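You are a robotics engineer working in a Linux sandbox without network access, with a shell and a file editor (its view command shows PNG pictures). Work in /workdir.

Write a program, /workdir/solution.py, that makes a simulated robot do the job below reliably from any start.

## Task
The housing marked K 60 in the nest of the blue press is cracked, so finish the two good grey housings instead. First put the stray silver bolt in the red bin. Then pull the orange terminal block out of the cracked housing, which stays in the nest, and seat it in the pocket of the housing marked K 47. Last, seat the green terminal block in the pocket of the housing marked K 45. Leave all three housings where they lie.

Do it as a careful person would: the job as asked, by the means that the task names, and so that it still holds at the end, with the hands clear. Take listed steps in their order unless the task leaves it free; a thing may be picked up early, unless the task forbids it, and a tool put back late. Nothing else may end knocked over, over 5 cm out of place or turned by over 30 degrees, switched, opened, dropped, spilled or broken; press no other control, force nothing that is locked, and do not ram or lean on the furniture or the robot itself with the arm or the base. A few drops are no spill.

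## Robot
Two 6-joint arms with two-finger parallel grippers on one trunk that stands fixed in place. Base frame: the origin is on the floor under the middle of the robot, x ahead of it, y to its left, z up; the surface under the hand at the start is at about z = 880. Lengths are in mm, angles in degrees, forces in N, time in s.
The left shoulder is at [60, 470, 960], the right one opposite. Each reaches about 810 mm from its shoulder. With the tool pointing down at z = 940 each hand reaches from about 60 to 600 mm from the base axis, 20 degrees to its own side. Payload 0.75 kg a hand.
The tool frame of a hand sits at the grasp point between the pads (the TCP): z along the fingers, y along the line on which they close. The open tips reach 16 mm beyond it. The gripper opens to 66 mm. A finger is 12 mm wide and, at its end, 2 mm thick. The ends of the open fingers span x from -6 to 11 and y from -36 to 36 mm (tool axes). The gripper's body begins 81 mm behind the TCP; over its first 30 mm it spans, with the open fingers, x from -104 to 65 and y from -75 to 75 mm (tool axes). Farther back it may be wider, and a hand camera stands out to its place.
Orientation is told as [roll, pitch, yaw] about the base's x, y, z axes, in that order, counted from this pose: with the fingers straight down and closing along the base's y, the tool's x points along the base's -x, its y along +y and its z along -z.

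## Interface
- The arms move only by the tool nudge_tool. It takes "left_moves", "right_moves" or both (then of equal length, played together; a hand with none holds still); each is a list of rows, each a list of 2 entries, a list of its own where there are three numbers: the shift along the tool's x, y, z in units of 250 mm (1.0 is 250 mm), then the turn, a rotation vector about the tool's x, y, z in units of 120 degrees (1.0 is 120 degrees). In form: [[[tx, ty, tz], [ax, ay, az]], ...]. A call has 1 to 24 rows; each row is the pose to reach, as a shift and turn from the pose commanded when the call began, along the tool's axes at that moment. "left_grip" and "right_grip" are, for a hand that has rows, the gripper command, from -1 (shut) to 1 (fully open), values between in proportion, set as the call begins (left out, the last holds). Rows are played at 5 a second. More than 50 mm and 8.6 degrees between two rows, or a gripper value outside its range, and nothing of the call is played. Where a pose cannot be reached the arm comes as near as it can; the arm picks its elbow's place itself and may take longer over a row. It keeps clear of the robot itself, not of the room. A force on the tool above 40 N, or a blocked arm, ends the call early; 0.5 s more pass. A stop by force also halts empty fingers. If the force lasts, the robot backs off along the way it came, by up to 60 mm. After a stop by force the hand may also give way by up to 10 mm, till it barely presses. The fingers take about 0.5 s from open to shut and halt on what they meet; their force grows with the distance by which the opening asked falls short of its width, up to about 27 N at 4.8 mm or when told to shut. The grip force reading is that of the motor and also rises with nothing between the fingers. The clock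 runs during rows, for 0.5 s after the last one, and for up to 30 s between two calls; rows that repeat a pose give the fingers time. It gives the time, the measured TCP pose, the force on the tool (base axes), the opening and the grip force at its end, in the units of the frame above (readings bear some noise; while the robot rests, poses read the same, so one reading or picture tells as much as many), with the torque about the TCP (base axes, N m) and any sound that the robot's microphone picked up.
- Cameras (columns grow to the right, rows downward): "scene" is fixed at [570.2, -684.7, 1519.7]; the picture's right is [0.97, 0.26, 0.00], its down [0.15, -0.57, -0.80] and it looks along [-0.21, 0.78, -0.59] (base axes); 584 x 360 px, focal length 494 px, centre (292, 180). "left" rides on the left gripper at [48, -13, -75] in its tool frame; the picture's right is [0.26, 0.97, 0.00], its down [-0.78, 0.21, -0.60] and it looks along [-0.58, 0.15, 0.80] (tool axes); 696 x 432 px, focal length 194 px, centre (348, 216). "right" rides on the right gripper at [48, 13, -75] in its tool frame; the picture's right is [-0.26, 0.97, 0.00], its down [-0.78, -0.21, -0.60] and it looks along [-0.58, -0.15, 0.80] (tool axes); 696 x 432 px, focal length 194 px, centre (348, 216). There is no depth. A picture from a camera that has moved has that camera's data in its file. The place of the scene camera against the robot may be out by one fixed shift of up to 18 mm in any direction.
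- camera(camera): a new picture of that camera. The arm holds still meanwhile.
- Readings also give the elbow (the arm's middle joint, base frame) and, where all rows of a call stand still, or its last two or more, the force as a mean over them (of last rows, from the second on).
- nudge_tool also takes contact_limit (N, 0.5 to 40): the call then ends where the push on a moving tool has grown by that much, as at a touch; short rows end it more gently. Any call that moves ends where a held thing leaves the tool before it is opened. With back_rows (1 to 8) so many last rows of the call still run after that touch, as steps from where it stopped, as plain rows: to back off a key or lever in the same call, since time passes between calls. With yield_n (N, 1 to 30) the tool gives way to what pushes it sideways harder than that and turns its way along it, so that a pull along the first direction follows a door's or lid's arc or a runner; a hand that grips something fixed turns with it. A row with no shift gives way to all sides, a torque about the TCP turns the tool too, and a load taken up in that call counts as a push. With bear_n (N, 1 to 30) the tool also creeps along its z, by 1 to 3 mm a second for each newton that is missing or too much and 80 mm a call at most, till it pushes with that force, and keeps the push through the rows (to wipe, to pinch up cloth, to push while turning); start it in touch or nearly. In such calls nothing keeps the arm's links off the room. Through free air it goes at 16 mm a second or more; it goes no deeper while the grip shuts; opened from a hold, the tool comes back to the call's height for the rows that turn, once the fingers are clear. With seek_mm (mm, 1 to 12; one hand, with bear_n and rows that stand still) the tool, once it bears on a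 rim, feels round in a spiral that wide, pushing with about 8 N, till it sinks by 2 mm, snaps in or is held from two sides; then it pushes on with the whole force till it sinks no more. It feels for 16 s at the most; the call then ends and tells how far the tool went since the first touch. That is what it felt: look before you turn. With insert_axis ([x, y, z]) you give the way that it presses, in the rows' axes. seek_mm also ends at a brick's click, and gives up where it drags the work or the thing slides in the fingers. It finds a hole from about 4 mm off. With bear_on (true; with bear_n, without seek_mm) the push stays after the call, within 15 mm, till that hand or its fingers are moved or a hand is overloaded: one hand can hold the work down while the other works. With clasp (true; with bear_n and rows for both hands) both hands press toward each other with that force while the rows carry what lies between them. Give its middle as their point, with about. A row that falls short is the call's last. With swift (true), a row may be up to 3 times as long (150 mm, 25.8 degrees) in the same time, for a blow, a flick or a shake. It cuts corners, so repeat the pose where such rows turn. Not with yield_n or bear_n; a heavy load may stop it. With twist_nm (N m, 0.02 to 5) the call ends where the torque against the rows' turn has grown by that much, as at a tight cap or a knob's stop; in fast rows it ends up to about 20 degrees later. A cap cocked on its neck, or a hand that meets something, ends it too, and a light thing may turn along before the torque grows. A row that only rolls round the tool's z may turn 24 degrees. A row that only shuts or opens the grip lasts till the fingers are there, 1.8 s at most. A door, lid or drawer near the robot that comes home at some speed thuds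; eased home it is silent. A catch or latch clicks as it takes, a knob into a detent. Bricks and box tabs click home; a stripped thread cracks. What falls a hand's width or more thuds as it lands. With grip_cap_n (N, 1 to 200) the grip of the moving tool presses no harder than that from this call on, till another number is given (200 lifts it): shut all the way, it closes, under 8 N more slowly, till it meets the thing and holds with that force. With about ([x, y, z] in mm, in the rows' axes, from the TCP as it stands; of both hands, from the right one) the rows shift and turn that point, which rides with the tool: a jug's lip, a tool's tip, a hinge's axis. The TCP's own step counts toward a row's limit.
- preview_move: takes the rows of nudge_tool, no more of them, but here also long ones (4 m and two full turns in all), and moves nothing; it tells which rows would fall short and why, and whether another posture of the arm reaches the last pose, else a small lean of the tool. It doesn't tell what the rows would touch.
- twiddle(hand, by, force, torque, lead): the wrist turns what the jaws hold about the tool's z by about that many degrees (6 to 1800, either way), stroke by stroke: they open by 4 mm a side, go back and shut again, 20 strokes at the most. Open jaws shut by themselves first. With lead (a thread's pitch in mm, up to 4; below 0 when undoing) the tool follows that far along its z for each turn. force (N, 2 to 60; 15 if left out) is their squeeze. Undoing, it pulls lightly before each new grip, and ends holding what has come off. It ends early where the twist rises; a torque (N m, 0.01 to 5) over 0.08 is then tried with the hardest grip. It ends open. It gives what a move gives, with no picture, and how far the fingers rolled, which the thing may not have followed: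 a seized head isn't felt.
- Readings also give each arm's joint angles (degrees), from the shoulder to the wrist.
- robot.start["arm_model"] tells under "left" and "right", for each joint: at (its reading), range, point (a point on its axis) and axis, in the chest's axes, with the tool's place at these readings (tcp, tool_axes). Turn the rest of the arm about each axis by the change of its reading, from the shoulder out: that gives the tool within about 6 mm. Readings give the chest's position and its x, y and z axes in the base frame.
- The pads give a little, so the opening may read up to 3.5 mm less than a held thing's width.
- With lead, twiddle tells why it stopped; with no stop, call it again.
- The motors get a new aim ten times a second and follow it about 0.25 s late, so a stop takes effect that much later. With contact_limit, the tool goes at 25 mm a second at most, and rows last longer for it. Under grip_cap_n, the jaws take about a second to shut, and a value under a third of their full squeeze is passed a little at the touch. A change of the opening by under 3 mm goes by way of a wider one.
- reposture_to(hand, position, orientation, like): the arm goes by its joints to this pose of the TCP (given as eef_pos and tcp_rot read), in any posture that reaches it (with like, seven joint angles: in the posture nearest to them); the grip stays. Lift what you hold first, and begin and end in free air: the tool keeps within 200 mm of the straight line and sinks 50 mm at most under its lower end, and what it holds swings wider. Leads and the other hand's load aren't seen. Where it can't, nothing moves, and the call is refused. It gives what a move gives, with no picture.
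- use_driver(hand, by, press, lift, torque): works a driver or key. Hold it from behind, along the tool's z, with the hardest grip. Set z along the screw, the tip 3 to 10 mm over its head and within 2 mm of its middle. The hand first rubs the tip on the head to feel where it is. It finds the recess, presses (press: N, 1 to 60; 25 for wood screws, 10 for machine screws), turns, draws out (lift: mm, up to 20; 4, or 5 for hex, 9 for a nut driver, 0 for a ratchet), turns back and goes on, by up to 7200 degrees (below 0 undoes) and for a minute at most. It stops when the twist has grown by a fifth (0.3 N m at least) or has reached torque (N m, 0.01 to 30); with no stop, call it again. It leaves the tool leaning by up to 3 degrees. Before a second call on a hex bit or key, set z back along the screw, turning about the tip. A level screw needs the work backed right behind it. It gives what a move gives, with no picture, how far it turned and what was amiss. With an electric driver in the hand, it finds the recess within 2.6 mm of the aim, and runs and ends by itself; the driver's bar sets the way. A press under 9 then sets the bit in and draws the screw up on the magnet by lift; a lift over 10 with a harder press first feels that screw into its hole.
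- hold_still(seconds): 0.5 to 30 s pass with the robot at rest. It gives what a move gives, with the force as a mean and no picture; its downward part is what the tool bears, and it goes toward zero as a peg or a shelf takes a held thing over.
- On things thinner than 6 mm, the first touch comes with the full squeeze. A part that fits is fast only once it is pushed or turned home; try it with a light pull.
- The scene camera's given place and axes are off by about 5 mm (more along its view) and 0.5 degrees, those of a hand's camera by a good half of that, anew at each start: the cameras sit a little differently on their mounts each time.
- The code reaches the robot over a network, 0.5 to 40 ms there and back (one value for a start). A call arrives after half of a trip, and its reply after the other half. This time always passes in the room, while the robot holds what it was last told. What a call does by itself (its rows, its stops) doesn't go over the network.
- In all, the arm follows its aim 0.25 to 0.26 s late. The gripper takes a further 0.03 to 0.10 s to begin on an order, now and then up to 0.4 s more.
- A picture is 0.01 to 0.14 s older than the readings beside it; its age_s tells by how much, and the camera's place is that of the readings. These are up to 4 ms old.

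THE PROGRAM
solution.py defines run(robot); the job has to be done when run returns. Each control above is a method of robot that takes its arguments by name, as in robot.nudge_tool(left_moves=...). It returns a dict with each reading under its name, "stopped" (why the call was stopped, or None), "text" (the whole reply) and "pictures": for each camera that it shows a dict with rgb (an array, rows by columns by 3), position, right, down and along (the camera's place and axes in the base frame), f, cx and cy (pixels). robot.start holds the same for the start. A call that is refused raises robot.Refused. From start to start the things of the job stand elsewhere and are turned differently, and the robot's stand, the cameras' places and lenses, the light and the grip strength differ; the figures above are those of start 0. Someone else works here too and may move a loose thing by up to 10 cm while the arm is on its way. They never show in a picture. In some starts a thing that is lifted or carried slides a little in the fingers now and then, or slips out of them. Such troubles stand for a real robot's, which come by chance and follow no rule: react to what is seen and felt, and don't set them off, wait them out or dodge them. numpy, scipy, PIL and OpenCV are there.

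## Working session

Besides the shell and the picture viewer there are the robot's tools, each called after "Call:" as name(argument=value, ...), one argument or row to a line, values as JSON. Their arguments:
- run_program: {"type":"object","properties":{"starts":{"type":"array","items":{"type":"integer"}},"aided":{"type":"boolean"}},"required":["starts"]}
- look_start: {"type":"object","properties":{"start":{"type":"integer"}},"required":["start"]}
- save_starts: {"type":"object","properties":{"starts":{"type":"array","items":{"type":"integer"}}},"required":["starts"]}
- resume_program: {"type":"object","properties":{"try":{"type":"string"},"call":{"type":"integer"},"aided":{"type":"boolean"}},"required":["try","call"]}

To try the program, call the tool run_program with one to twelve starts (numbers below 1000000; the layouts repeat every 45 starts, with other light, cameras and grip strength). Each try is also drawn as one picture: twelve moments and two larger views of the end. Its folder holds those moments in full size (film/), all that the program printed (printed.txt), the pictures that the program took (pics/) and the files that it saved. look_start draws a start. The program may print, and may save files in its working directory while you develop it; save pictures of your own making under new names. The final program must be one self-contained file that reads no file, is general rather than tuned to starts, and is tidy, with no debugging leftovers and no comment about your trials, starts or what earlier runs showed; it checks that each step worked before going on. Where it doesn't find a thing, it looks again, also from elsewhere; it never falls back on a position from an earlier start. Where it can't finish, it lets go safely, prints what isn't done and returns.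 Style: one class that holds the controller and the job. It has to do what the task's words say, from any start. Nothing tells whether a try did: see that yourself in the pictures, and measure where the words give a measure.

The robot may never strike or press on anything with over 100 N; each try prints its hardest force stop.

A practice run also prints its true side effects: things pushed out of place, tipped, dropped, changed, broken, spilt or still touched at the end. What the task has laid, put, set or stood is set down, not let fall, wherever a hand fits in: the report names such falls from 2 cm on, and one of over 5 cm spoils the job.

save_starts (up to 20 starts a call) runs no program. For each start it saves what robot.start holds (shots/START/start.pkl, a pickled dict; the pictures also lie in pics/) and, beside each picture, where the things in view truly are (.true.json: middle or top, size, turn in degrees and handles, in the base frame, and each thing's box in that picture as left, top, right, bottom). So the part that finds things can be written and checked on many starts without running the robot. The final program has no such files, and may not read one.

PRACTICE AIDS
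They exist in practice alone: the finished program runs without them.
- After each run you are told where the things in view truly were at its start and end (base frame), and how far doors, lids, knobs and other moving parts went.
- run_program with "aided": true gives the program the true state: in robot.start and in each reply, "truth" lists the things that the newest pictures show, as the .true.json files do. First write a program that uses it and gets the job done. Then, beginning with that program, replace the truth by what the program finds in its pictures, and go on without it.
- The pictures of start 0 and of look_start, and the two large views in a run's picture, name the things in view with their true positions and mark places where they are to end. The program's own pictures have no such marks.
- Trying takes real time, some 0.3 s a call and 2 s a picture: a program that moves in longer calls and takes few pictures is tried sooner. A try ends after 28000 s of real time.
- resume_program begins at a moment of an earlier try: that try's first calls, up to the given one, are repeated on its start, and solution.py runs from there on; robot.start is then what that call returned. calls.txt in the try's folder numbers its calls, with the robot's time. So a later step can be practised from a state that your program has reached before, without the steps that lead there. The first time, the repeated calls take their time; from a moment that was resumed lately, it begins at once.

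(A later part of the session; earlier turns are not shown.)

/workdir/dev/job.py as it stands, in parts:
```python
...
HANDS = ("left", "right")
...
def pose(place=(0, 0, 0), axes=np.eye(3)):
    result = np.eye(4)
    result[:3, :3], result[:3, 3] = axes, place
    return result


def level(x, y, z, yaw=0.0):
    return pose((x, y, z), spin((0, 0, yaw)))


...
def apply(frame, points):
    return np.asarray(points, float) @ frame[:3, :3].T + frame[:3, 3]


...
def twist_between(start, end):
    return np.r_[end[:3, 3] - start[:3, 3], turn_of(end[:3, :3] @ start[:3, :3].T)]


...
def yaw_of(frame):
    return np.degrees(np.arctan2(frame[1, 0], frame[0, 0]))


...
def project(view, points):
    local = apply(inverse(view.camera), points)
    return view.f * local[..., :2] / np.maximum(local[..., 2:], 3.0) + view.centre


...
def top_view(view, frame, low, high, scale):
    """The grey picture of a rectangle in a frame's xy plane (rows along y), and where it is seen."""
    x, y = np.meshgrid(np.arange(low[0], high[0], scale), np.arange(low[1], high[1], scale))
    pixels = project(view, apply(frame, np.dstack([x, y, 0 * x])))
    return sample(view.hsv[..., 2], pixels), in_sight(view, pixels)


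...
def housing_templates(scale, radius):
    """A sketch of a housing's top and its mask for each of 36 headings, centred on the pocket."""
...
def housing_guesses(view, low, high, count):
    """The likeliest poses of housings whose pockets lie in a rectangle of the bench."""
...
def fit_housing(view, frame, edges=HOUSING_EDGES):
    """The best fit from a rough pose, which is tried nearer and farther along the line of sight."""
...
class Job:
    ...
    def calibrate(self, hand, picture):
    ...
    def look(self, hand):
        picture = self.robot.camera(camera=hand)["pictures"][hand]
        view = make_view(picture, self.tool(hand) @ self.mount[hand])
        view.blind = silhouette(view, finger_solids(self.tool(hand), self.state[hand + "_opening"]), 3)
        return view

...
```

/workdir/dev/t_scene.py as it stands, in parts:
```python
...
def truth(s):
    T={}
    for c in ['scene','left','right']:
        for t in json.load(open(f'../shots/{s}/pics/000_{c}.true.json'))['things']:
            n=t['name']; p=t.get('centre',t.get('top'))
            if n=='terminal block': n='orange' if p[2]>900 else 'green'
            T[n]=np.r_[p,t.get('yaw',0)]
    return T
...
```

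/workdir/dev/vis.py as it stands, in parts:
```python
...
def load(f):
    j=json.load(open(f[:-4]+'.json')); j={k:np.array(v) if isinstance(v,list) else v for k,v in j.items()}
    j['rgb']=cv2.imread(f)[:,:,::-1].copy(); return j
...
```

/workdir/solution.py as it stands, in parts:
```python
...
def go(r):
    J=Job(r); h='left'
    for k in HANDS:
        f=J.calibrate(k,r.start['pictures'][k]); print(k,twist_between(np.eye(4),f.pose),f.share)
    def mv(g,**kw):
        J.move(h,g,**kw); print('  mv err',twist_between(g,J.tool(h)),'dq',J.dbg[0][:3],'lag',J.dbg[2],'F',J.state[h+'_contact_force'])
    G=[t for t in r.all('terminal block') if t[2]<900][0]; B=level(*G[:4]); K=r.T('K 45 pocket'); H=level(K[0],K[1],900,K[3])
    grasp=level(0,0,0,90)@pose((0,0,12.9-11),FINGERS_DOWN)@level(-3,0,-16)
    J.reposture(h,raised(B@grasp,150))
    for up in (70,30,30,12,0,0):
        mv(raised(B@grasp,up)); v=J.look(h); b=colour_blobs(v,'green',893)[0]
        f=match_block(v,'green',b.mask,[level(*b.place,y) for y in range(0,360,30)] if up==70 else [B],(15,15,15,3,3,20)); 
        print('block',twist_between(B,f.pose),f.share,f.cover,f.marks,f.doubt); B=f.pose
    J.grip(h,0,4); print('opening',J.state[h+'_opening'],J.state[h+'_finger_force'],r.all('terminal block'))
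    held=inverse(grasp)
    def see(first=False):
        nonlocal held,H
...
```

```bash
cd /workdir/dev; cat p3.py p4.py harness.py t_scene.py build.sh; cat vis.py crop.py sheet.py
```

```text
# -------------------------------------------------------------------------------------- arms

UPPER_ARM, FOREARM, HAND_LENGTH = 305.85, 300.0, 199.7
FINGERS_DOWN = np.diag([-1.0, 1.0, -1.0])
FULL_OPENING = 66.0


def zyz(a, b, c):
    return Rotation.from_euler("ZYZ", (a, b, c), degrees=True).as_matrix()


def arm_pose(shoulder, joints):
    """The tool's pose. joints: waist, shoulder, elbow, forearm roll, wrist bend, wrist roll."""
    forearm = zyz(joints[0], joints[1] + joints[2], 0)
    axes = forearm @ zyz(*joints[3:])
    wrist = shoulder + UPPER_ARM * zyz(joints[0], joints[1], 0)[:, 2] + FOREARM * forearm[:, 2]
    return pose(wrist + HAND_LENGTH * axes[:, 2], axes)


def arm_joints(shoulder, tool):
    """The joints for a pose, with the elbow up and the wrist bent forward."""
    span = tool[:3, 3] - HAND_LENGTH * tool[:3, 2] - shoulder
    bend = np.arccos(np.clip((span @ span - UPPER_ARM ** 2 - FOREARM ** 2) / (2 * UPPER_ARM * FOREARM), -1, 1))
    lean = (np.arctan2(np.hypot(*span[:2]), span[2])
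            - np.arctan2(FOREARM * np.sin(bend), UPPER_ARM + FOREARM * np.cos(bend)))
    waist, lean, bend = np.degrees([np.arctan2(span[1], span[0]), lean, bend])
    wrist = zyz(waist, lean + bend, 0).T @ tool[:3, :3]
    return np.r_[waist, lean, bend, np.degrees([np.arctan2(wrist[1, 2], wrist[0, 2]),
                                                np.arccos(np.clip(wrist[2, 2], -1, 1)),
                                                np.arctan2(wrist[2, 1], -wrist[2, 0])])]


class Job:
    def __init__(self, robot):
        self.robot, self.state = robot, robot.start
        chest = np.array(robot.start["chest position"])
        self.shoulder = {h: chest + robot.start["arm_model"][h]["point"][1] for h in HANDS}
        self.aim = {h: self.tool(h) for h in HANDS}
        self.play = {h: np.array([[-0.15, 0.4, -0.1, -0.1, 0.0, -0.2], [0.15, 2.0, 0.55, 0.1, 0.2, 0.2]]) for h in HANDS}
        self.mount = {}

    def tool(self, hand):
        axes = Rotation.from_euler("xyz", self.state[hand + "_tcp_rot"], degrees=True).as_matrix()
        return pose(self.state[hand + "_eef_pos"], axes @ FINGERS_DOWN)

    def joints(self, hand, tool):
        return arm_joints(self.shoulder[hand], tool)

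    def calibrate(self, hand, picture):
        view = make_view(picture, inverse(self.tool(hand)) @ camera_pose(picture))
        view.rgb = np.minimum(view.rgb, 120)
        edges = finger_edges(self.state[hand + "_opening"])
        fits = [fit_edges(view, level(x, y, 0), edges, (12, 8, 5, 3, 2, 2), (3, 3, 3, 0.3, 0.3, 0.3), expected=np.eye(4))
                for x, y in ((0, 0), (3, 3), (3, -3), (-3, 3), (-3, -3))]
        fit = max(fits, key=lambda fit: fit.marks)
        self.mount[hand] = inverse(fit.pose) @ view.camera
        return fit

    def look(self, hand):
        picture = self.robot.camera(camera=hand)["pictures"][hand]
        view = make_view(picture, self.tool(hand) @ self.mount[hand])
        view.blind = silhouette(view, finger_solids(self.tool(hand), self.state[hand + "_opening"]), 3)
        return view

    def reposture(self, hand, goal):
        angles = Rotation.from_matrix(goal[:3, :3] @ FINGERS_DOWN).as_euler("xyz", degrees=True)
        self.state = self.robot.reposture_to(hand=hand, position=goal[:3, 3].tolist(), orientation=angles.tolist())
        self.aim[hand] = goal

    def send(self, hand, aims, **options):
        for first in range(0, len(aims), 24):
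            steps = [inverse(self.aim[hand]) @ aim for aim in aims[first:first + 24]]
            rows = [[(s[:3, 3] / 250).tolist(), (turn_of(s[:3, :3]) / 120).tolist()] for s in steps]
            self.state = self.robot.nudge_tool(**{hand + "_moves": rows}, **options)
            self.aim[hand] = self.aim[hand] @ steps[-1]
            if self.state["stopped"]:
                self.aim[hand] = self.tool(hand)
                return False
        return True

    def grip(self, hand, opening, rows=1, **options):
        return self.send(hand, [self.aim[hand]] * rows, **{hand + "_grip": 2 * opening / FULL_OPENING - 1}, **options)

    def move(self, hand, goal, step=30, **options):
        start, end = self.joints(hand, self.tool(hand)), self.joints(hand, goal)
        rising, falling = self.play[hand]
        if abs(end[1] - start[1]) < 0.3:
            jac = np.array([twist_between(goal, arm_pose(self.shoulder[hand], end + 0.01 * e)) / 0.01 for e in np.eye(6)]).T
            w = np.array([1, 1, 1, .3, .3, .3])[:, None]
            free = [0, 2, 3, 4, 5]
            end[free] += np.linalg.lstsq(w * jac[:, free], w[:, 0] * jac[:, 1] * (end[1] - start[1]), rcond=None)[0]
            end[1] = start[1]
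        way = np.clip((end - start) / 0.1, -1, 1)
        lag = (rising + falling) / 2 + way * (rising - falling) / 2
        aim = arm_pose(self.shoulder[hand], end - lag)
        first = arm_pose(self.shoulder[hand], start - lag)
        twist = twist_between(first, aim)
        n = int(np.ceil(max(np.linalg.norm(twist[:3]) / step, np.linalg.norm(twist[3:]) / 8, 0.5)))
        ok = self.send(hand, [nudged(first, twist * k / n) for k in range(n + 1)] + [aim], **options)
        now = self.joints(hand, self.tool(hand))
        self.dbg = (end - start, now - end, now - end + lag)
        if ok:
            for j in range(3):
                if abs(way[j]) == 1:
                    self.play[hand][int(way[j] < 0), j] += (now - end)[j] * (0.7 if j == 1 else 0.3)
        return ok
import pickle, numpy as np
np.set_printoptions(suppress=True,linewidth=220,precision=2)
class Spy:
    """Wraps the robot and logs all replies."""
    def __init__(s,r): s.r=r; s.start=r.start; s.Refused=r.Refused; s.log=[('start',{},r.start)]; s.truth=r.start.get('truth')
    def __getattr__(s,n):
        def f(**kw):
            o=getattr(s.r,n)(**kw); s.log.append((n,kw,o)); s.truth=o.get('truth',s.truth)
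            extra=[l for l in o['text'].split('\n') if not l.startswith(('left_','right_','chest','time_s','taken','left joints','right joints'))]
            if extra or o['stopped']: print('   [call %d %s]'%(len(s.log)-1,n),o['stopped'],extra)
            return o
        return f
    def save(s): pickle.dump(s.log,open('log.pkl','wb'))
    def T(s,name):
        for t in s.truth or []:
            if t['name']==name: return np.r_[t.get('centre',t.get('top')),t.get('yaw',0),t.get('tilt',0)]
    def all(s,name): return [np.r_[t.get('centre',t.get('top')),t.get('yaw',0),t.get('tilt',0)] for t in s.truth or [] if t['name']==name]
from job import *
import pickle,json,time
np.set_printoptions(suppress=True,linewidth=220,precision=0)
def truth(s):
    T={}
    for c in ['scene','left','right']:
        for t in json.load(open(f'../shots/{s}/pics/000_{c}.true.json'))['things']:
            n=t['name']; p=t.get('centre',t.get('top'))
            if n=='terminal block': n='orange' if p[2]>900 else 'green'
            T[n]=np.r_[p,t.get('yaw',0)]
    return T
def err(F,t,m=360): return None if F is None else np.r_[F[:2,3]-t[:2],(yaw_of(F)-t[3]+m/2)%m-m/2]
if __name__=='__main__':
  for s in range(30):
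    d=pickle.load(open(f'../shots/{s}/start.pkl','rb')); T=truth(s); p=d['pictures']['scene']; v=make_view(p,camera_pose(p)); t0=time.time()
    o=[s,'press',err(find_press(v),T['orange']),'bin',err(find_bin(v),T['red reject bin'],90),'green',[np.r_[b.place[:2]-T['green'][:2],b.width] for b in colour_blobs(v,'green',893) if on_bench(b.place)]]
    for g in housing_guesses(v,(220,-520),(700,480),4):
        n=[k for k in('K 47 pocket','K 45 pocket') if np.linalg.norm(T[k][:2]-g.pose[:2,3])<35]
        f=fit_housing(v,g.pose)
        o+=['|',(n[0][2:4]+str(err(g.pose,T[n[0]]))) if n else 'X','%.2f/%d'%(g.score,f.marks)]
    print(*o,'%.1fs'%(time.time()-t0))
#!/bin/sh
cd /workdir/dev; cat p1.py p2.py $(ls p3.py p4.py 2>/dev/null) > job.py
import json,cv2,numpy as np,glob
from base import *
from sheet import sheet
def load(f):
    j=json.load(open(f[:-4]+'.json')); j={k:np.array(v) if isinstance(v,list) else v for k,v in j.items()}
    j['rgb']=cv2.imread(f)[:,:,::-1].copy(); return j
def camR(p):
    u,s,vt=np.linalg.svd(np.stack([p['right'],p['down'],p['along']],1)); return u@vt
def objcam(p,pos,yaw):
    Rc=camR(p); return Rc.T@Rz(yaw), Rc.T@(np.array(pos)-p['position'])
def proj(p,R,t,X):
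    c=np.asarray(X)@R.T+t; return np.stack([p['f']*c[...,0]/c[...,2]+p['cx']-.5,p['f']*c[...,1]/c[...,2]+p['cy']-.5],-1)
def rect(p,R,t,z,xr,yr,s,grid=10):
    xs=np.arange(xr[0],xr[1],1/s); ys=np.arange(yr[1],yr[0],-1/s)
    X,Y=np.meshgrid(xs,ys); uv=proj(p,R,t,np.stack([X,Y,X*0+z],-1)).astype(np.float32)
    im=cv2.remap(p['rgb'][:,:,::-1],uv[...,0],uv[...,1],cv2.INTER_CUBIC)
    return gridon(im,xr,yr,s,grid) if grid else im
def gridon(im,xr,yr,s,grid=10):
    im=np.ascontiguousarray(im)
    for x in range(int(np.ceil(xr[0]/grid))*grid,int(xr[1]),grid):
        cv2.putText(im,str(x),(int((x-xr[0])*s)-8,12),0,0.4,(0,0,255),1)
        for y in range(int(np.ceil(yr[0]/grid))*grid,int(yr[1]),grid):
            cv2.drawMarker(im,(int((x-xr[0])*s),int((yr[1]-y)*s)),(0,0,255),0,5)
            cv2.putText(im,str(y),(0,int((yr[1]-y)*s)+4),0,0.4,(0,0,255),1)
    return im
import sys,cv2,numpy as np
from sheet import sheet
# crop.py out cols scale x0 y0 x1 y1 files...
out=sys.argv[1]; cols=int(sys.argv[2]); sc=float(sys.argv[3]); x0,y0,x1,y1=map(int,sys.argv[4:8])
ims=[]
for f in sys.argv[8:]:
    im=cv2.imread(f)[y0:y1,x0:x1]
    im=cv2.resize(im,None,fx=sc,fy=sc,interpolation=cv2.INTER_CUBIC if sc>1 else cv2.INTER_AREA)
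    cv2.putText(im,f.split('/')[-1][:-4],(5,18),0,0.55,(0,255,255),2)
    ims.append(im)
cv2.imwrite(out,sheet(ims,cols))
import pickle,sys,numpy as np,cv2
def sheet(ims,cols):
    h=max(i.shape[0] for i in ims); w=max(i.shape[1] for i in ims)
    rows=(len(ims)+cols-1)//cols
    S=np.zeros((rows*h,cols*w,3),np.uint8)
    for k,i in enumerate(ims):
        S[k//cols*h:k//cols*h+i.shape[0],k%cols*w:k%cols*w+i.shape[1]]=i
    return S
if __name__=='__main__':
    cam=sys.argv[1]; out=sys.argv[2]; ims=[]
    for s in sys.argv[3:]:
        d=pickle.load(open(f'shots/{s}/start.pkl','rb'))
        im=d['pictures'][cam]['rgb'][:,:,::-1].copy()
        cv2.putText(im,s,(5,20),0,0.7,(0,255,255),2)
        ims.append(im)
    cv2.imwrite(out,sheet(ims,3))
```

```bash
cd /workdir; sed -i 's/J.reposture(h,raised(B@grasp,150))/J.reposture(h,raised(B@grasp,100))/' solution.py; sh dev/build.sh; cd dev; python -c "
from t_scene import *
for s in range(30):
    T=truth(s); print(s,'green',T['green'][[0,1,3]],'K45',T['K 45 pocket'][[0,1,3]],'bin',T['red reject bin'][[0,1,3]],'bolt',[v for k,v in T.items() if 'bolt' in k], 'dG %.0f dK %.0f'%(np.linalg.norm(T['green'][:2]-(60,470)),np.linalg.norm(T['K 45 pocket'][:2]-(60,470))))
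"; cd ..; python dev/sheet.py scene view/sc.png 0 4 8 12 17 23 24 9 15
```

```text
0 green [621.  72. -59.] K45 [276. 158.  -3.] bin [468. -52. -94.] bolt [array([ 411., -170.,  888., -155.])] dG 688 dK 379
1 green [642.  45. -56.] K45 [486. 170.  10.] bin [331. -65. 131.] bolt [array([ 424., -260.,  899., -118.])] dG 721 dK 521
2 green [652. 161. -23.] K45 [ 453.  299. -169.] bin [430. -11. -84.] bolt [array([ 424., -160.,  899., -118.])] dG 668 dK 429
3 green [566. 210. -87.] K45 [378. 200. 131.] bin [341. -28.  90.] bolt [array([ 424., -160.,  899., -118.])] dG 569 dK 417
4 green [ 588.   98. -173.] K45 [282. 237. -63.] bin [450.   2.  90.] bolt [array([ 424., -160.,  899., -118.])] dG 646 dK 322
5 green [532.   0. -26.] K45 [ 348.  114. -174.] bin [288. -84.  90.] bolt [array([ 424., -260.,  899., -118.])] dG 666 dK 458
6 green [ 635.  207. -159.] K45 [519. 144.  85.] bin [397. -45.  81.] bolt [array([ 402., -167.,  889., -155.])] dG 632 dK 563
7 green [532. 263. -34.] K45 [423. 143.  45.] bin [382. -51.  17.] bolt [array([ 424., -210.,  899., -118.])] dG 515 dK 489
8 green [524. 159.   9.] K45 [375. 171. -55.] bin [355. -64. 144.] bolt [array([ 424., -210.,  899., -118.])] dG 559 dK 434
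9 green [ 590.  278. -107.] K45 [409. 246.  90.] bin [326.  73. 154.] bolt [array([ 424.,  -60.,  899., -118.])] dG 564 dK 415
10 green [622. 104. -96.] K45 [380. 237.  48.] bin [ 306.  -37. -168.] bolt [array([ 424., -160.,  899., -118.])] dG 671 dK 396
11 green [595. 161. -38.] K45 [541. 355. 116.] bin [395.  98. -82.] bolt [array([ 424.,  -60.,  899., -118.])] dG 618 dK 495
12 green [ 634.  288. -175.] K45 [453. 233. 171.] bin [448. -36. 158.] bolt [array([ 424., -160.,  899., -117.])] dG 602 dK 459
13 green [480.  17.  77.] K45 [308. 100. -39.] bin [351. -98. -89.] bolt [array([ 424., -260.,  899., -118.])] dG 618 dK 445
14 green [553.  76. 118.] K45 [440. 277.  -8.] bin [421. -18.   1.] bolt [array([ 424., -160.,  899., -118.])] dG 631 dK 426
15 green [574. -37.  24.] K45 [468. 165. -20.] bin [ 407. -115.   30.] bolt [array([ 424., -260.,  899., -118.])] dG 722 dK 509
16 green [626. 109.  87.] K45 [ 347.  156. -151.] bin [425. -70. -89.] bolt [array([ 424., -210.,  899., -118.])] dG 671 dK 425
17 green [527. 257.   5.] K45 [ 343.  198. -105.] bin [387. -17. -89.] bolt [array([ 424., -160.,  899., -118.])] dG 513 dK 393
18 green [624. 118.  61.] K45 [ 386.  303. -145.] bin [436.  79.  18.] bolt [array([ 424., -160.,  899., -118.])] dG 665 dK 366
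19 green [656. 175.  84.] K45 [346. 259.  21.] bin [306. -22.  90.] bolt [array([ 424., -160.,  899., -118.])] dG 665 dK 355
20 green [568. 196. 100.] K45 [380. 207. -68.] bin [407. -11.  -7.] bolt [array([ 424., -160.,  899., -118.])] dG 577 dK 414
21 green [533. 127.  17.] K45 [512. 253.  41.] bin [431. -47. 171.] bolt [array([ 421., -171.,  904., -102.])] dG 584 dK 501
22 green [563. 149. -98.] K45 [420. 161. 101.] bin [ 412.  -43. -163.] bolt [array([ 424., -210.,  899., -118.])] dG 597 dK 474
23 green [482. 142.  49.] K45 [339. 272. -82.] bin [ 453.  -29. -113.] bolt [array([ 424., -160.,  899., -118.])] dG 534 dK 342
24 green [517.  26. 151.] K45 [307. 201. -77.] bin [325. -93. 178.] bolt [array([ 424., -210.,  899., -118.])] dG 637 dK 365
25 green [535.  96.  98.] K45 [306. 190. -94.] bin [ 317.   -1. -178.] bolt [array([ 424., -160.,  899., -118.])] dG 605 dK 373
26 green [ 463.  164. -179.] K45 [302. 110. -45.] bin [ 408. -141.  -82.] bolt [array([ 425., -264.,  901., -105.])] dG 506 dK 434
27 green [617. 187. -40.] K45 [438. 242. 150.] bin [ 430.   15. -131.] bolt [array([ 424., -160.,  899., -118.])] dG 625 dK 441
28 green [602. 263. -27.] K45 [542. 118. -39.] bin [323. -80. -92.] bolt [array([ 424., -210.,  899., -118.])] dG 580 dK 597
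29 green [561. 124.  92.] K45 [433. 198. -40.] bin [ 358.   -4. -164.] bolt [array([ 424., -160.,  899., -118.])] dG 609 dK 462
```

View /workdir/view/sc.png

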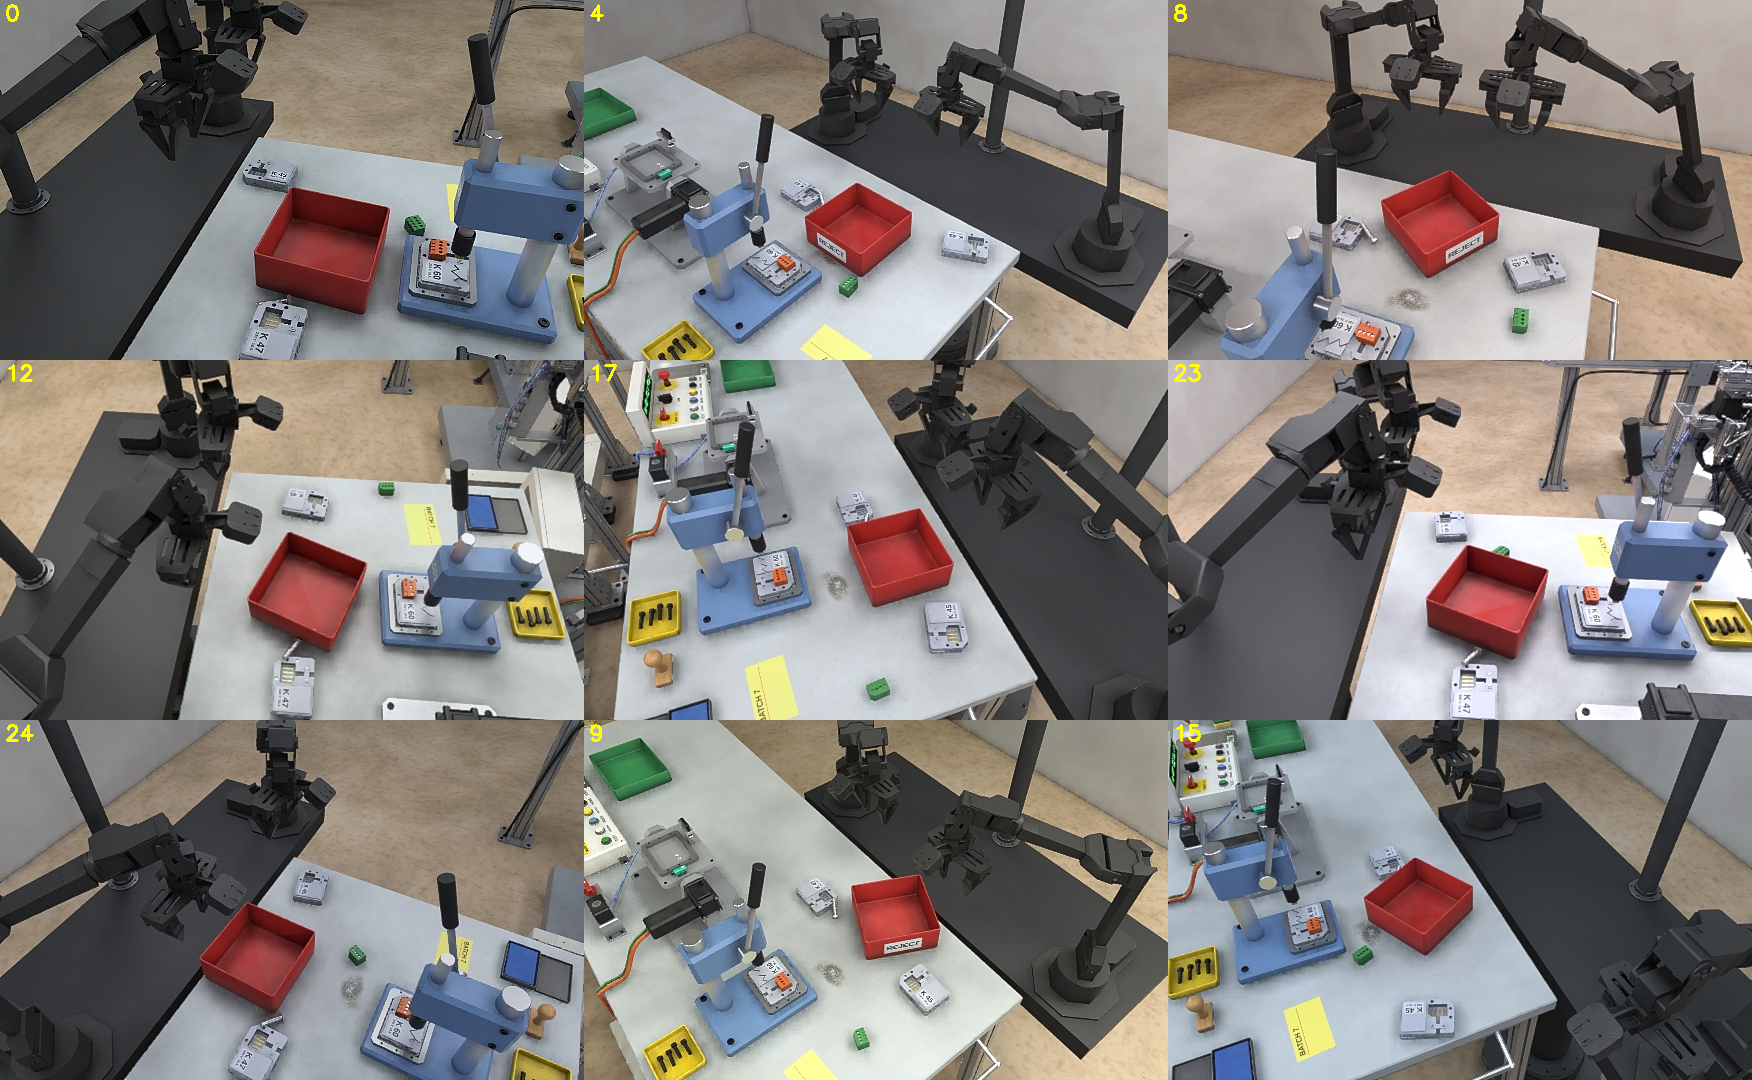

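Call:
run_program(
  starts=[17],
  aided=true,
)

```text
start 17: the program ran to its end; ended at 42 s after 43 calls; force stops 3, the hardest at 45 N; side effects: none; picture: runs/008_start17/film.png
truly, at the start (base frame, mm): bolt middle [424.0, -160.0, 899.0], turned -118.0 degrees; red reject bin middle [387.0, -17.0, 920.0], turned -89.0 degrees; terminal block middle [658.0, -28.0, 931.0], turned -90.0 degrees; K 47 pocket top [418.0, -209.0, 888.0], turned -90.0 degrees; terminal block middle [527.0, 257.0, 893.0], turned 5.0 degrees; K 45 pocket top [343.0, 198.0, 888.0], turned -105.0 degrees; switch housing middle [349.0, 174.0, 892.0], turned -105.0 degrees; switch housing middle [430.0, -231.0, 892.0], turned -90.0 degrees; press lever middle [679.0, -32.0, 1196.0], turned to -0.0 degrees (shut 0.0, open 70.0); press ram middle [684.0, -77.0, 1074.0], slid to -0.0 (shut -1.0, open 52.0)
truly, at the end (base frame, mm): bolt middle [424.0, -160.0, 899.0], turned -118.0 degrees; red reject bin middle [387.0, -17.0, 920.0], turned -89.0 degrees; terminal block middle [658.0, -28.0, 931.0], turned -90.0 degrees; K 47 pocket top [418.0, -209.0, 888.0], turned -90.0 degrees; terminal block middle [369.0, 190.0, 913.0], turned 33.0 degrees; K 45 pocket top [354.0, 185.0, 888.0], turned -105.0 degrees; switch housing middle [360.0, 161.0, 892.0], turned -105.0 degrees; switch housing middle [430.0, -231.0, 892.0], turned -90.0 degrees; batch card middle [720.0, 190.0, 880.0], turned -86.0 degrees; cracked housing middle [670.0, -50.0, 922.0], turned -90.0 degrees; press lever middle [679.0, -32.0, 1196.0], turned to -0.0 degrees (shut 0.0, open 70.0); press ram middle [684.0, -77.0, 1074.0], slid to -0.0 (shut -1.0, open 52.0)
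truly, parts that move: press lever turns from 0 (shut) to 70 (open) degrees: -0 at the start, -0 to -0 on the way, -0 at the end; press ram slides from -1 (shut) to 52 (open) mm: -0 at the start, -0 to -0 on the way, -0 at the end
```

```bash
cd /workdir; cut -c1-250 runs/008_start17/printed.txt | head -120; ls runs/008_start17/pics | grep png
```

```text
left [ 1.21  0.89  0.58 -0.43  0.08  0.2 ] 0.9583333333333334
right [-1.61 -2.57  0.37  0.27 -0.13 -0.15] 0.9027777777777778
  mv err [-0.04 -0.29 -6.7   0.25  0.62 -0.2 ] dq [ 0.24 -0.84  6.04] lag [-0.17  2.64  0.09  0.07  0.04  0.38] F [25.8, -12.1, 4.7]
block [ 1.33  0.79  0.82  0.76 -0.88 -1.89] 0.8018018018018018 0.8941176470588236 21.101206665039065 [0.09 0.11 0.39 0.28 0.48 0.31]
  mv err [-0.49  0.34 -2.05  0.09  0.23 -0.11] dq [-0.28  0.    6.22] lag [ 0.17  1.29  0.58 -0.11 -0.37 -0.07] F [15.0, -5.9, 4.4]
block [-0.56 -0.6  -0.25  0.18 -0.13 -0.2 ] 0.8558558558558559 0.9159876369766788 26.36935852050781 [0.07 0.08 0.23 0.22 0.37 0.27]
  mv err [ 0.    0.29 -1.71  0.02  0.27  0.09] dq [-0.2   0.   -0.34] lag [ 0.22  1.43  0.86 -0.2  -0.34  0.19] F [-9.3, 5.0, -6.7]
block [0.15 0.08 0.06 0.06 0.34 0.11] 0.8378378378378378 0.921623907527488 22.767826042175294 [0.07 0.09 0.23 0.22 0.38 0.27]
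  mv err [ 0.45 -0.27  1.83 -0.03 -0.17 -0.02] dq [-0.01  0.71  1.9 ] lag [ 0.01  0.31 -0.06  0.03  0.32  0.17] F [4.4, -1.0, 6.2]
block [-0.45 -0.43  0.04  0.09  0.16  0.13] 0.7637795275590551 0.9363867684478372 30.6 [0.07 0.08 0.19 0.21 0.37 0.25]
  mv err [-0.64  0.28 -1.71  0.06  0.07 -0.04] dq [-0.05  0.72  1.44] lag [ 0.08  0.33  0.43  0.04 -0.05  0.22] F [-12.6, 6.0, -0.6]
block [-0.18 -0.09 -0.09  0.06 -0.2  -0.15] 0.8 0.9484978540772532 30.2 [0.05 0.06 0.12 0.18 0.29 0.2 ]
  mv err [ 0.6  -0.21  0.68  0.11  0.08  0.11] dq [-0.07  0.   -0.32] lag [ 0.1   1.44  0.43 -0.04  0.09 -0.17] F [-12.6, 6.7, -5.8]
block [ 0.12 -0.12 -0.1  -0.03  0.01  0.03] 0.8444444444444444 0.945141359296012 34.71461669921875 [0.06 0.06 0.13 0.18 0.31 0.21]
opening 35.7 33.0 [array([658., -28., 931., -90.,   0.]), array([528., 256., 893.,   5.,   0.])]
  mv err [-0.8   0.1  -3.3   0.09  0.11  0.2 ] dq [ 0.   -1.66 -8.69] lag [-0.03  2.4   1.29  0.07 -0.52 -0.46] F [-1.6, 0.5, -9.7]
 held [-0.13 -0.09  0.89  0.36  0.26 -0.36] 0.81 0.94 [0.05 0.06 0.14 0.19 0.29 0.2 ]
  mv err [ 0.49 -1.26  2.1  -0.46 -0.19  0.2 ] dq [-16.53 -18.17  28.85] lag [ 0.2   2.26  0.   -0.13  0.09 -0.33] F [15.4, -11.6, 1.4]
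 held [-0.16 -0.1   0.77  0.32  0.21 -0.3 ] 0.79 0.95 [0.08 0.06 0.14 0.36 0.24 0.23]
 housing [  9.6   -1.49 -17.53  -6.02   0.27 138.97] 0.10 26 -26 [0.15 0.11 0.69 1.35 1.18 0.28]
 REL [  18.53  -26.18   66.47   -2.1     5.45 -138.44] call 18
  mv err [ 0.27 -1.    3.85 -0.31 -0.29 -0.17] dq [ -1.12 -11.67  23.39] lag [ 0.12  1.91 -0.15 -0.16  0.45  0.34] F [12.0, -9.6, 0.5]
 held [-0.11 -0.1   0.78  0.28  0.23 -0.39] 0.82 0.95 [0.06 0.05 0.14 0.24 0.28 0.19]
 housing [-0.41  0.97  1.36  0.01 -0.08 -1.36] 0.11 30 -34 [0.11 0.08 0.42 0.45 0.45 0.18]
 REL [ 0.56 30.21 37.45 -0.35 -0.04  1.28] call 20
  mv err [ 0.84 -0.11  2.04 -0.38 -0.54  0.09] dq [-1.24  5.77 -6.51] lag [ 0.18 -0.07  0.96  0.02 -0.41 -0.12] F [-9.7, 10.2, -3.4]
 held [-0.14 -0.11  0.8   0.3   0.15 -0.32] 0.74 0.96 [0.06 0.06 0.15 0.26 0.31 0.21]
 housing [ 1.32 -0.32  0.42 -0.13 -0.02  0.26] 0.13 20 -27 [0.12 0.15 0.51 0.43 0.46 0.29]
 REL [-0.13  0.1  31.67 -0.41 -0.31 -0.24] call 22
  mv err [ 0.76 -0.89  6.49 -0.27 -0.69  0.08] dq [0.17 1.16 0.36] lag [-0.32 -0.63 -0.32  0.43  0.57 -0.39] F [0.8, -1.4, 17.4]
 held [-0.07 -0.14  0.7   0.61  0.25 -0.19] 0.76 0.96 [0.07 0.05 0.15 0.26 0.32 0.22]
 housing [ 1.96  1.72 -3.    0.22  0.1  -0.73] 0.20 29 -27 [0.18 0.13 0.5  0.45 0.43 0.3 ]
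 REL [-1.81 -2.38 31.59 -0.9  -0.77  0.68] call 24
  mv err [-0.13 -3.62 13.54 -1.27 -1.06 -0.04] dq [0.72 1.66 0.67] lag [-0.51 -2.   -0.61 -0.11  0.69 -0.37] F [-5.5, 0.9, 25.7]
 held [-0.76 -0.18  0.4   0.91 -3.53 -0.49] 0.76 0.94 [0.1  0.06 0.18 0.33 0.44 0.29]
 housing [-0.29 -0.01  0.07  0.09 -0.   -0.54] 0.18 26 -25 [0.13 0.18 0.56 0.45 0.45 0.31]
 REL [-1.04 -3.83 30.68  2.1  -0.5   0.86] call 26
  mv err [ 1.44 -4.08 14.88 -1.17 -0.85  0.06] dq [1.01 0.   3.48] lag [-0.47 -1.34 -1.01 -0.2   0.7  -0.31] F [2.2, -6.3, 29.0]
 held [-1.69 -0.05  0.04  0.66 -7.61 -0.76] 0.68 0.94 [0.09 0.06 0.19 0.32 0.45 0.27]
 housing [ 1.17 -0.57 -2.3   0.08  0.01 -1.14] 0.22 29 -22 [0.16 0.11 0.56 0.45 0.47 0.33]
 REL [-0.85 -3.75 32.36  2.61  0.12  1.48] call 28
  mv err [ 1.67 -4.12 16.6  -1.55 -0.84  0.52] dq [0.88 0.   4.03] lag [-0.41 -1.64 -1.14 -0.47  0.58 -0.57] F [2.5, -6.2, 32.0]
 held [ -2.34  -0.26  -1.33   1.69 -12.33  -0.38] 0.70 0.93 [0.09 0.06 0.19 0.32 0.41 0.25]
 housing [ 0.6  -1.24 -0.4  -0.04 -0.08  0.37] 0.20 21 -15 [0.14 0.12 0.49 0.46 0.45 0.35]
 REL [ 0.52 -3.81 33.14  3.04 -0.97 -0.08] call 30
  mv err [ 2.17 -3.75 17.19 -1.94 -1.73  0.15] dq [1.33 0.   4.82] lag [-0.43 -1.86 -1.11 -0.3   0.23 -0.22] F [0.7, -4.0, 31.5]
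 held [ -3.15   0.16  -2.89  -0.28 -19.05  -0.79] 0.78 0.96 [0.09 0.06 0.18 0.36 0.44 0.15]
 housing [-1.96 -0.31  0.19 -0.02  0.01  0.21] 0.11 9 -7 [0.16 0.21 0.88 0.49 0.48 0.41]
 REL [ 2.31 -5.7  32.04  4.18  1.46  0.11] call 32
  mv err [ 2.33 -2.55 22.84 -2.23 -2.29  0.12] dq [ 0.03 -0.34  6.96] lag [-0.18 -1.09 -1.03 -0.15  0.37 -0.2 ] F [3.2, -4.9, 23.5]
 held [ -3.02  -0.02  -3.82   0.33 -22.85  -0.35] 0.76 0.96 [0.2  0.21 0.27 1.07 1.   0.24]
 housing [-0.05 -1.5   0.41  0.04  0.01  0.29] 0.10 8 -8 [0.2  0.17 0.59 0.49 0.49 0.39]
 REL [ 2.92 -4.1  32.34  0.67 -1.48 -0.34] call 34
   [call 35 nudge_tool] stopped in row 5 (left hand): the force on the tool passed its limit at 40 N (the readings are from after the stop); the commanded pose is now the measured one ['stops so far: 1, the hardest at 40 N', 'stopped in row 5 (left h
  mv err [ 5.33 -3.48 23.81 -1.86 -2.33  0.34] dq [0.8  2.83 3.27] lag [-0.38 -4.29 -1.87  0.86  0.88 -1.24] F [-1.7, 0.8, -4.2]
 held [ -2.05   0.03  -8.51  -1.71 -28.51  -0.43] 0.76 0.94 [0.2  0.24 0.25 1.16 1.04 0.21]
 housing [ 0.61 -1.41 -1.41 -0.01 -0.02  0.  ] 0.05 4 -9 [0.5  0.24 1.35 0.49 0.5  0.72]
 REL [ 4.29 -5.34 33.65  2.9   0.96  0.08] call 36
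   [call 37 nudge_tool] stopped in row 6 (left hand): the force on the tool passed its limit at 40 N (the readings are from after the stop); the commanded pose is now the measured one ['stops so far: 2, the hardest at 40 N', 'stopped in row 6 (left h
  mv err [ 7.62 -6.63 27.78 -2.65 -2.54  0.53] dq [-0.23  2.94  5.92] lag [ 0.16 -4.46 -2.27  0.72  0.78 -1.54] F [0.2, -2.5, 1.4]
 held [ -0.19  -0.21 -14.25  -2.95 -35.31  -0.37] 0.73 0.93 [0.16 0.22 0.18 1.05 0.87 0.24]
 housing [-0.95  0.15 -0.01  0.02  0.02 -0.1 ] 0.14 11 -13 [0.36 0.21 1.46 0.49 0.49 0.61]
 REL [  5.21 -11.01  33.07   3.21   0.36   0.5 ] call 38
[array([658., -28., 931., -90.,   0.]), array([364., 190., 913.,  34.,   1.])] [ 354.  191.  888. -106.    0.]
   [call 39 nudge_tool] None ['stops so far: 2, the hardest at 40 N']
  mv err [10.3  -6.53 34.56 -3.12 -3.63  0.73] dq [0.57 3.97 6.68] lag [-0.36 -5.46 -2.18  3.66 -0.02 -4.39] F [-7.7, 11.4, 27.9]
 held [  2.21  -0.21 -15.42  -2.14 -37.35  -1.17] 0.74 0.91 [0.14 0.21 0.18 0.93 0.78 0.31]
 housing [ 0.25 -0.67  0.07  0.    0.04  0.05] 0.08 7 -14 [0.19 0.2  1.73 0.49 0.49 0.74]
 REL [  7.06 -13.61  32.26  -2.53  -2.01   1.89] call 40
[array([658., -28., 931., -90.,   0.]), array([367., 189., 913.,  35.,   4.])] [ 357.  189.  888. -106.    0.]
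   [call 41 nudge_tool] stopped in row 1 (left hand): the force on the tool passed its limit at 45 N (the readings are from after the stop); the commanded pose is now the measured one ['stops so far: 3, the hardest at 45 N', 'stopped in row 1 (left h
   [call 42 nudge_tool] None ['stops so far: 3, the hardest at 45 N']
  mv err [ 0.2  -1.2  -8.1   0.81  1.06 -0.05] dq [ 0.   -6.75 -4.3 ] lag [-0.23  1.19  0.5   0.54  0.28 -0.54] F [0.0, -2.5, -10.7]
                                                                                                                                                                                                                                                          
000_left.png
000_right.png
000_scene.png
003_left.png
005_left.png
008_left.png
010_left.png
012_left.png
014_left.png
018_left.png
021_left.png
023_left.png
026_left.png
028_left.png
030_left.png
032_left.png
035_left.png
037_left.png
039_left.png
041_left.png
044_left.png
047_left.png
050_left.png
```

View /workdir/runs/008_start17/film.png

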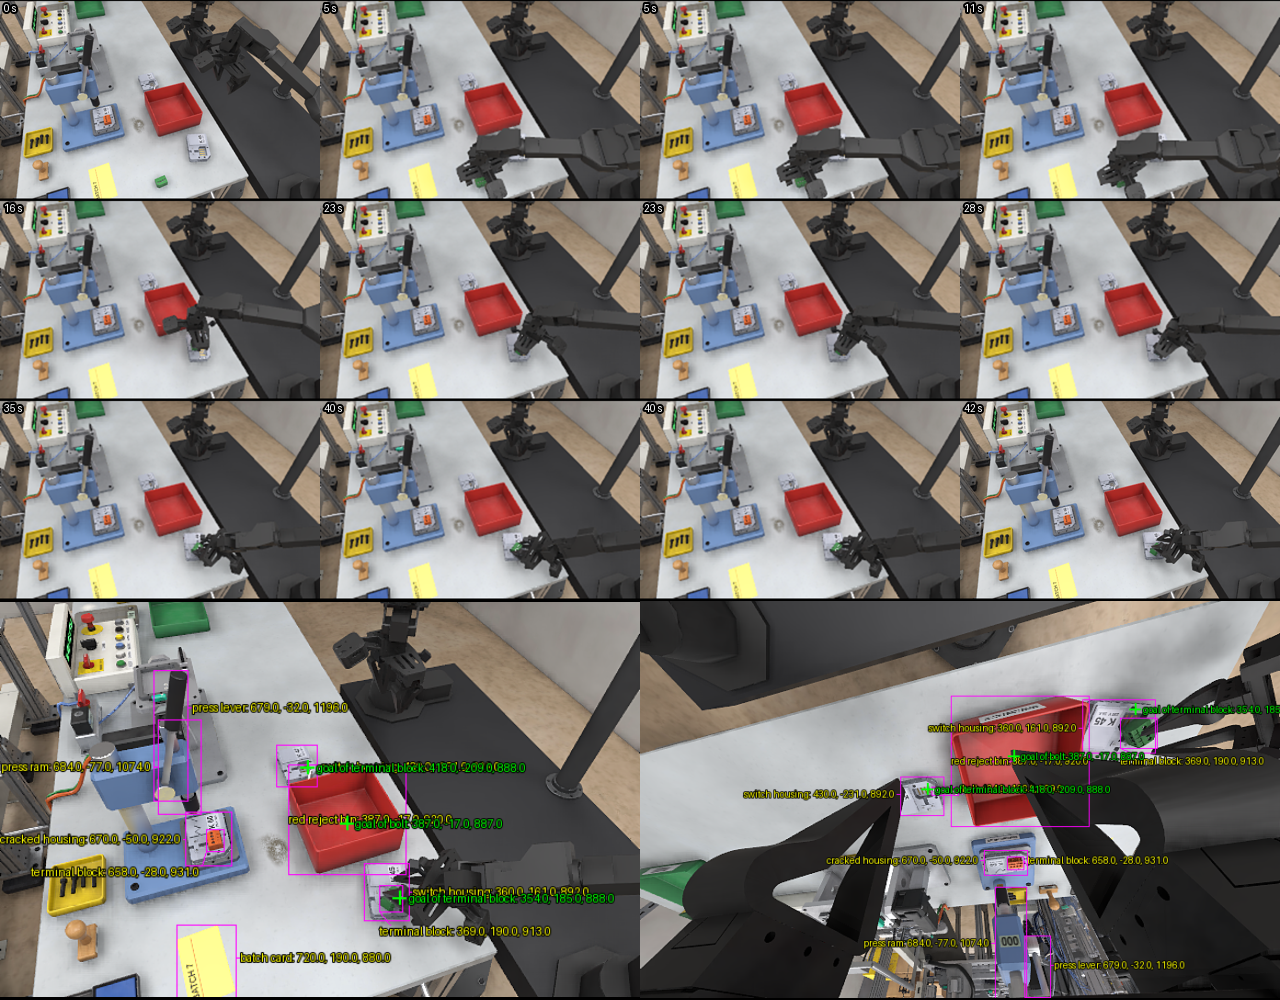

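```bash
cd /workdir/dev; P=../runs/008_start17/pics; python crop.py ../view/a.png 2 1 0 0 696 432 $P/003_left.png $P/014_left.png $P/021_left.png $P/023_left.png
```

```text
(no output)
```

View /workdir/view/a.png

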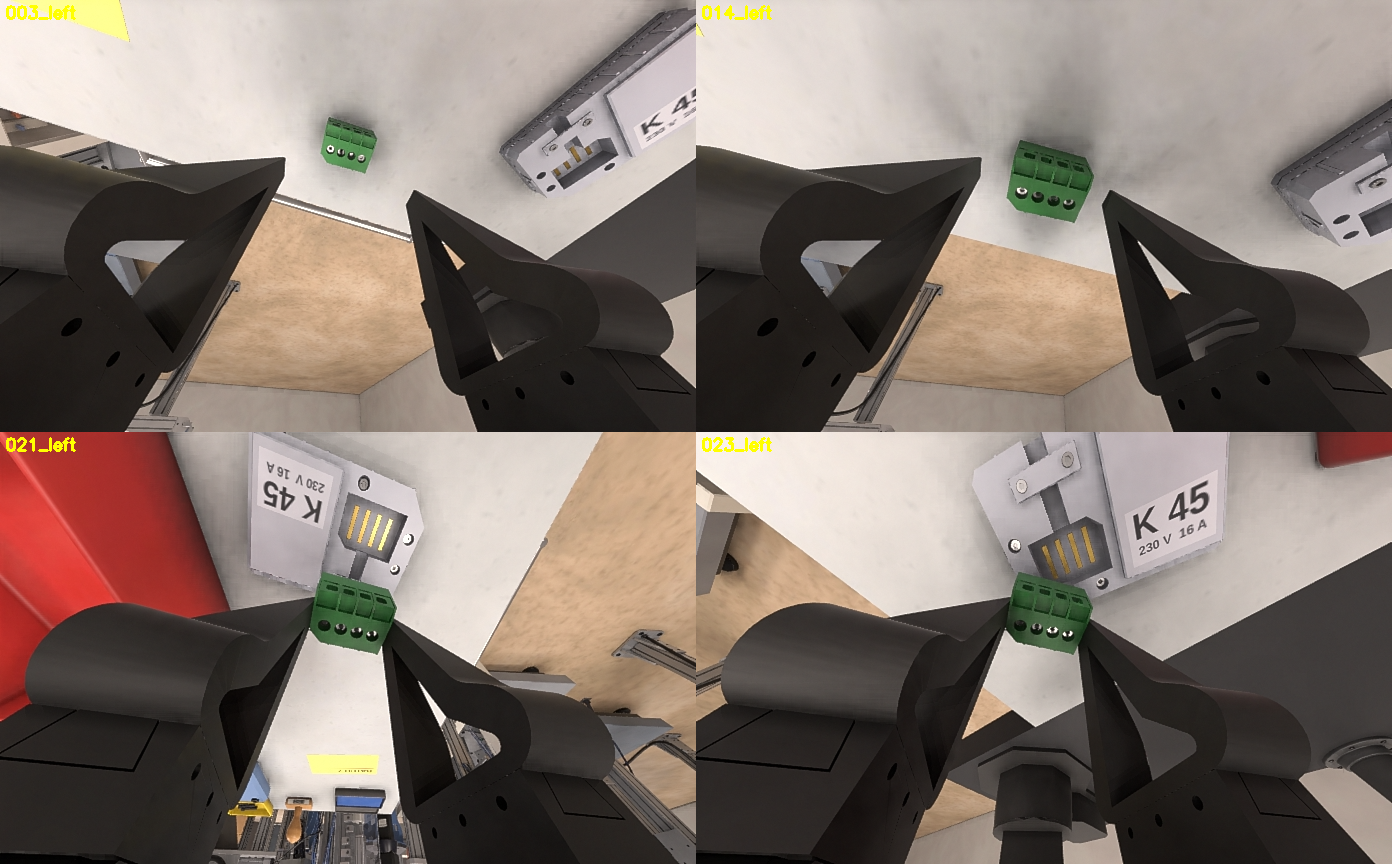

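```bash
cd /workdir/dev; cat > replay.py <<'E'
from job import *
import pickle
np.set_printoptions(suppress=True,linewidth=220,precision=2)
class Fake:
    """Replays logged calls so that Job.look works offline."""
    class Refused(Exception): pass
    def __init__(s,run): s.log=pickle.load(open(f'/workdir/runs/{run}/log.pkl','rb')); s.start=s.log[0][2]
    def camera(s,camera): return s.log[s.i][2]
def at(J,i):
    r=J.robot; r.i=i; k=i
    while 'left_eef_pos' not in r.log[k][2]: k-=1
    J.state=r.log[k][2]
    return J.look(r.log[i][1]['camera'])
def draw(v,items,name,box=None,sc=2):
    im=cv2.resize(np.clip(v.rgb,0,255).astype(np.uint8)[:,:,::-1],None,fx=sc,fy=sc,interpolation=cv2.INTER_CUBIC)
    for F,E,c in items:
        for p in project(v,apply(F,np.asarray(E)[:,:3])): cv2.circle(im,tuple(np.clip(np.round((p+.5)*sc-.5),-9999,9999).astype(int).tolist()),1,c,-1)
    if box: im=im[box[1]*sc:box[3]*sc,box[0]*sc:box[2]*sc]
    if name: cv2.imwrite('/workdir/view/'+name+'.png',im)
    return im
E
cat > t1.py <<'E'
from replay import *
J=Job(Fake('008_start17'))
for k in HANDS: J.calibrate(k,J.robot.start['pictures'][k])
v=at(J,18)
G=housing_guesses(v,(303,158),(383,238),4)
for g in G:
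    f=fit_housing(v,g.pose); print(g.pose[:3,3],yaw_of(g.pose),g.score,f.marks)
f=fit_housing(v,level(343,198,900,-105)); print(f.marks,f.share,twist_between(level(343,198,900,-105),f.pose))
grey,seen=top_view(v,level(0,0,900),(200,60),(480,340),0.5)
T=housing_templates(0.5,96.)
cv2.imwrite('../view/a.png',np.hstack([grey*seen,np.pad(T[26][1]*T[26][2]*180,((0,560-384),(0,0)))]))
E
python t1.py
```

```text
[351. 196. 900.] 29.999999999999996 0.44435185 -30.037442741394038
[373. 206. 900.] 70.0 0.40197882 -19.457382049560543
[371. 182. 900.] 180.0 0.37670693 -30.660384941101075
[383. 228. 900.] 29.999999999999996 0.36543348 -25.17702365875244
99.39390327453614 0.827922077922078 [ 2.5   1.7  -0.67  0.76 -0.95 -2.52][ WARN:0@1.144] global loadsave.cpp:1063 imwrite_ Unsupported depth image for selected encoder is fallbacked to CV_8U.
```

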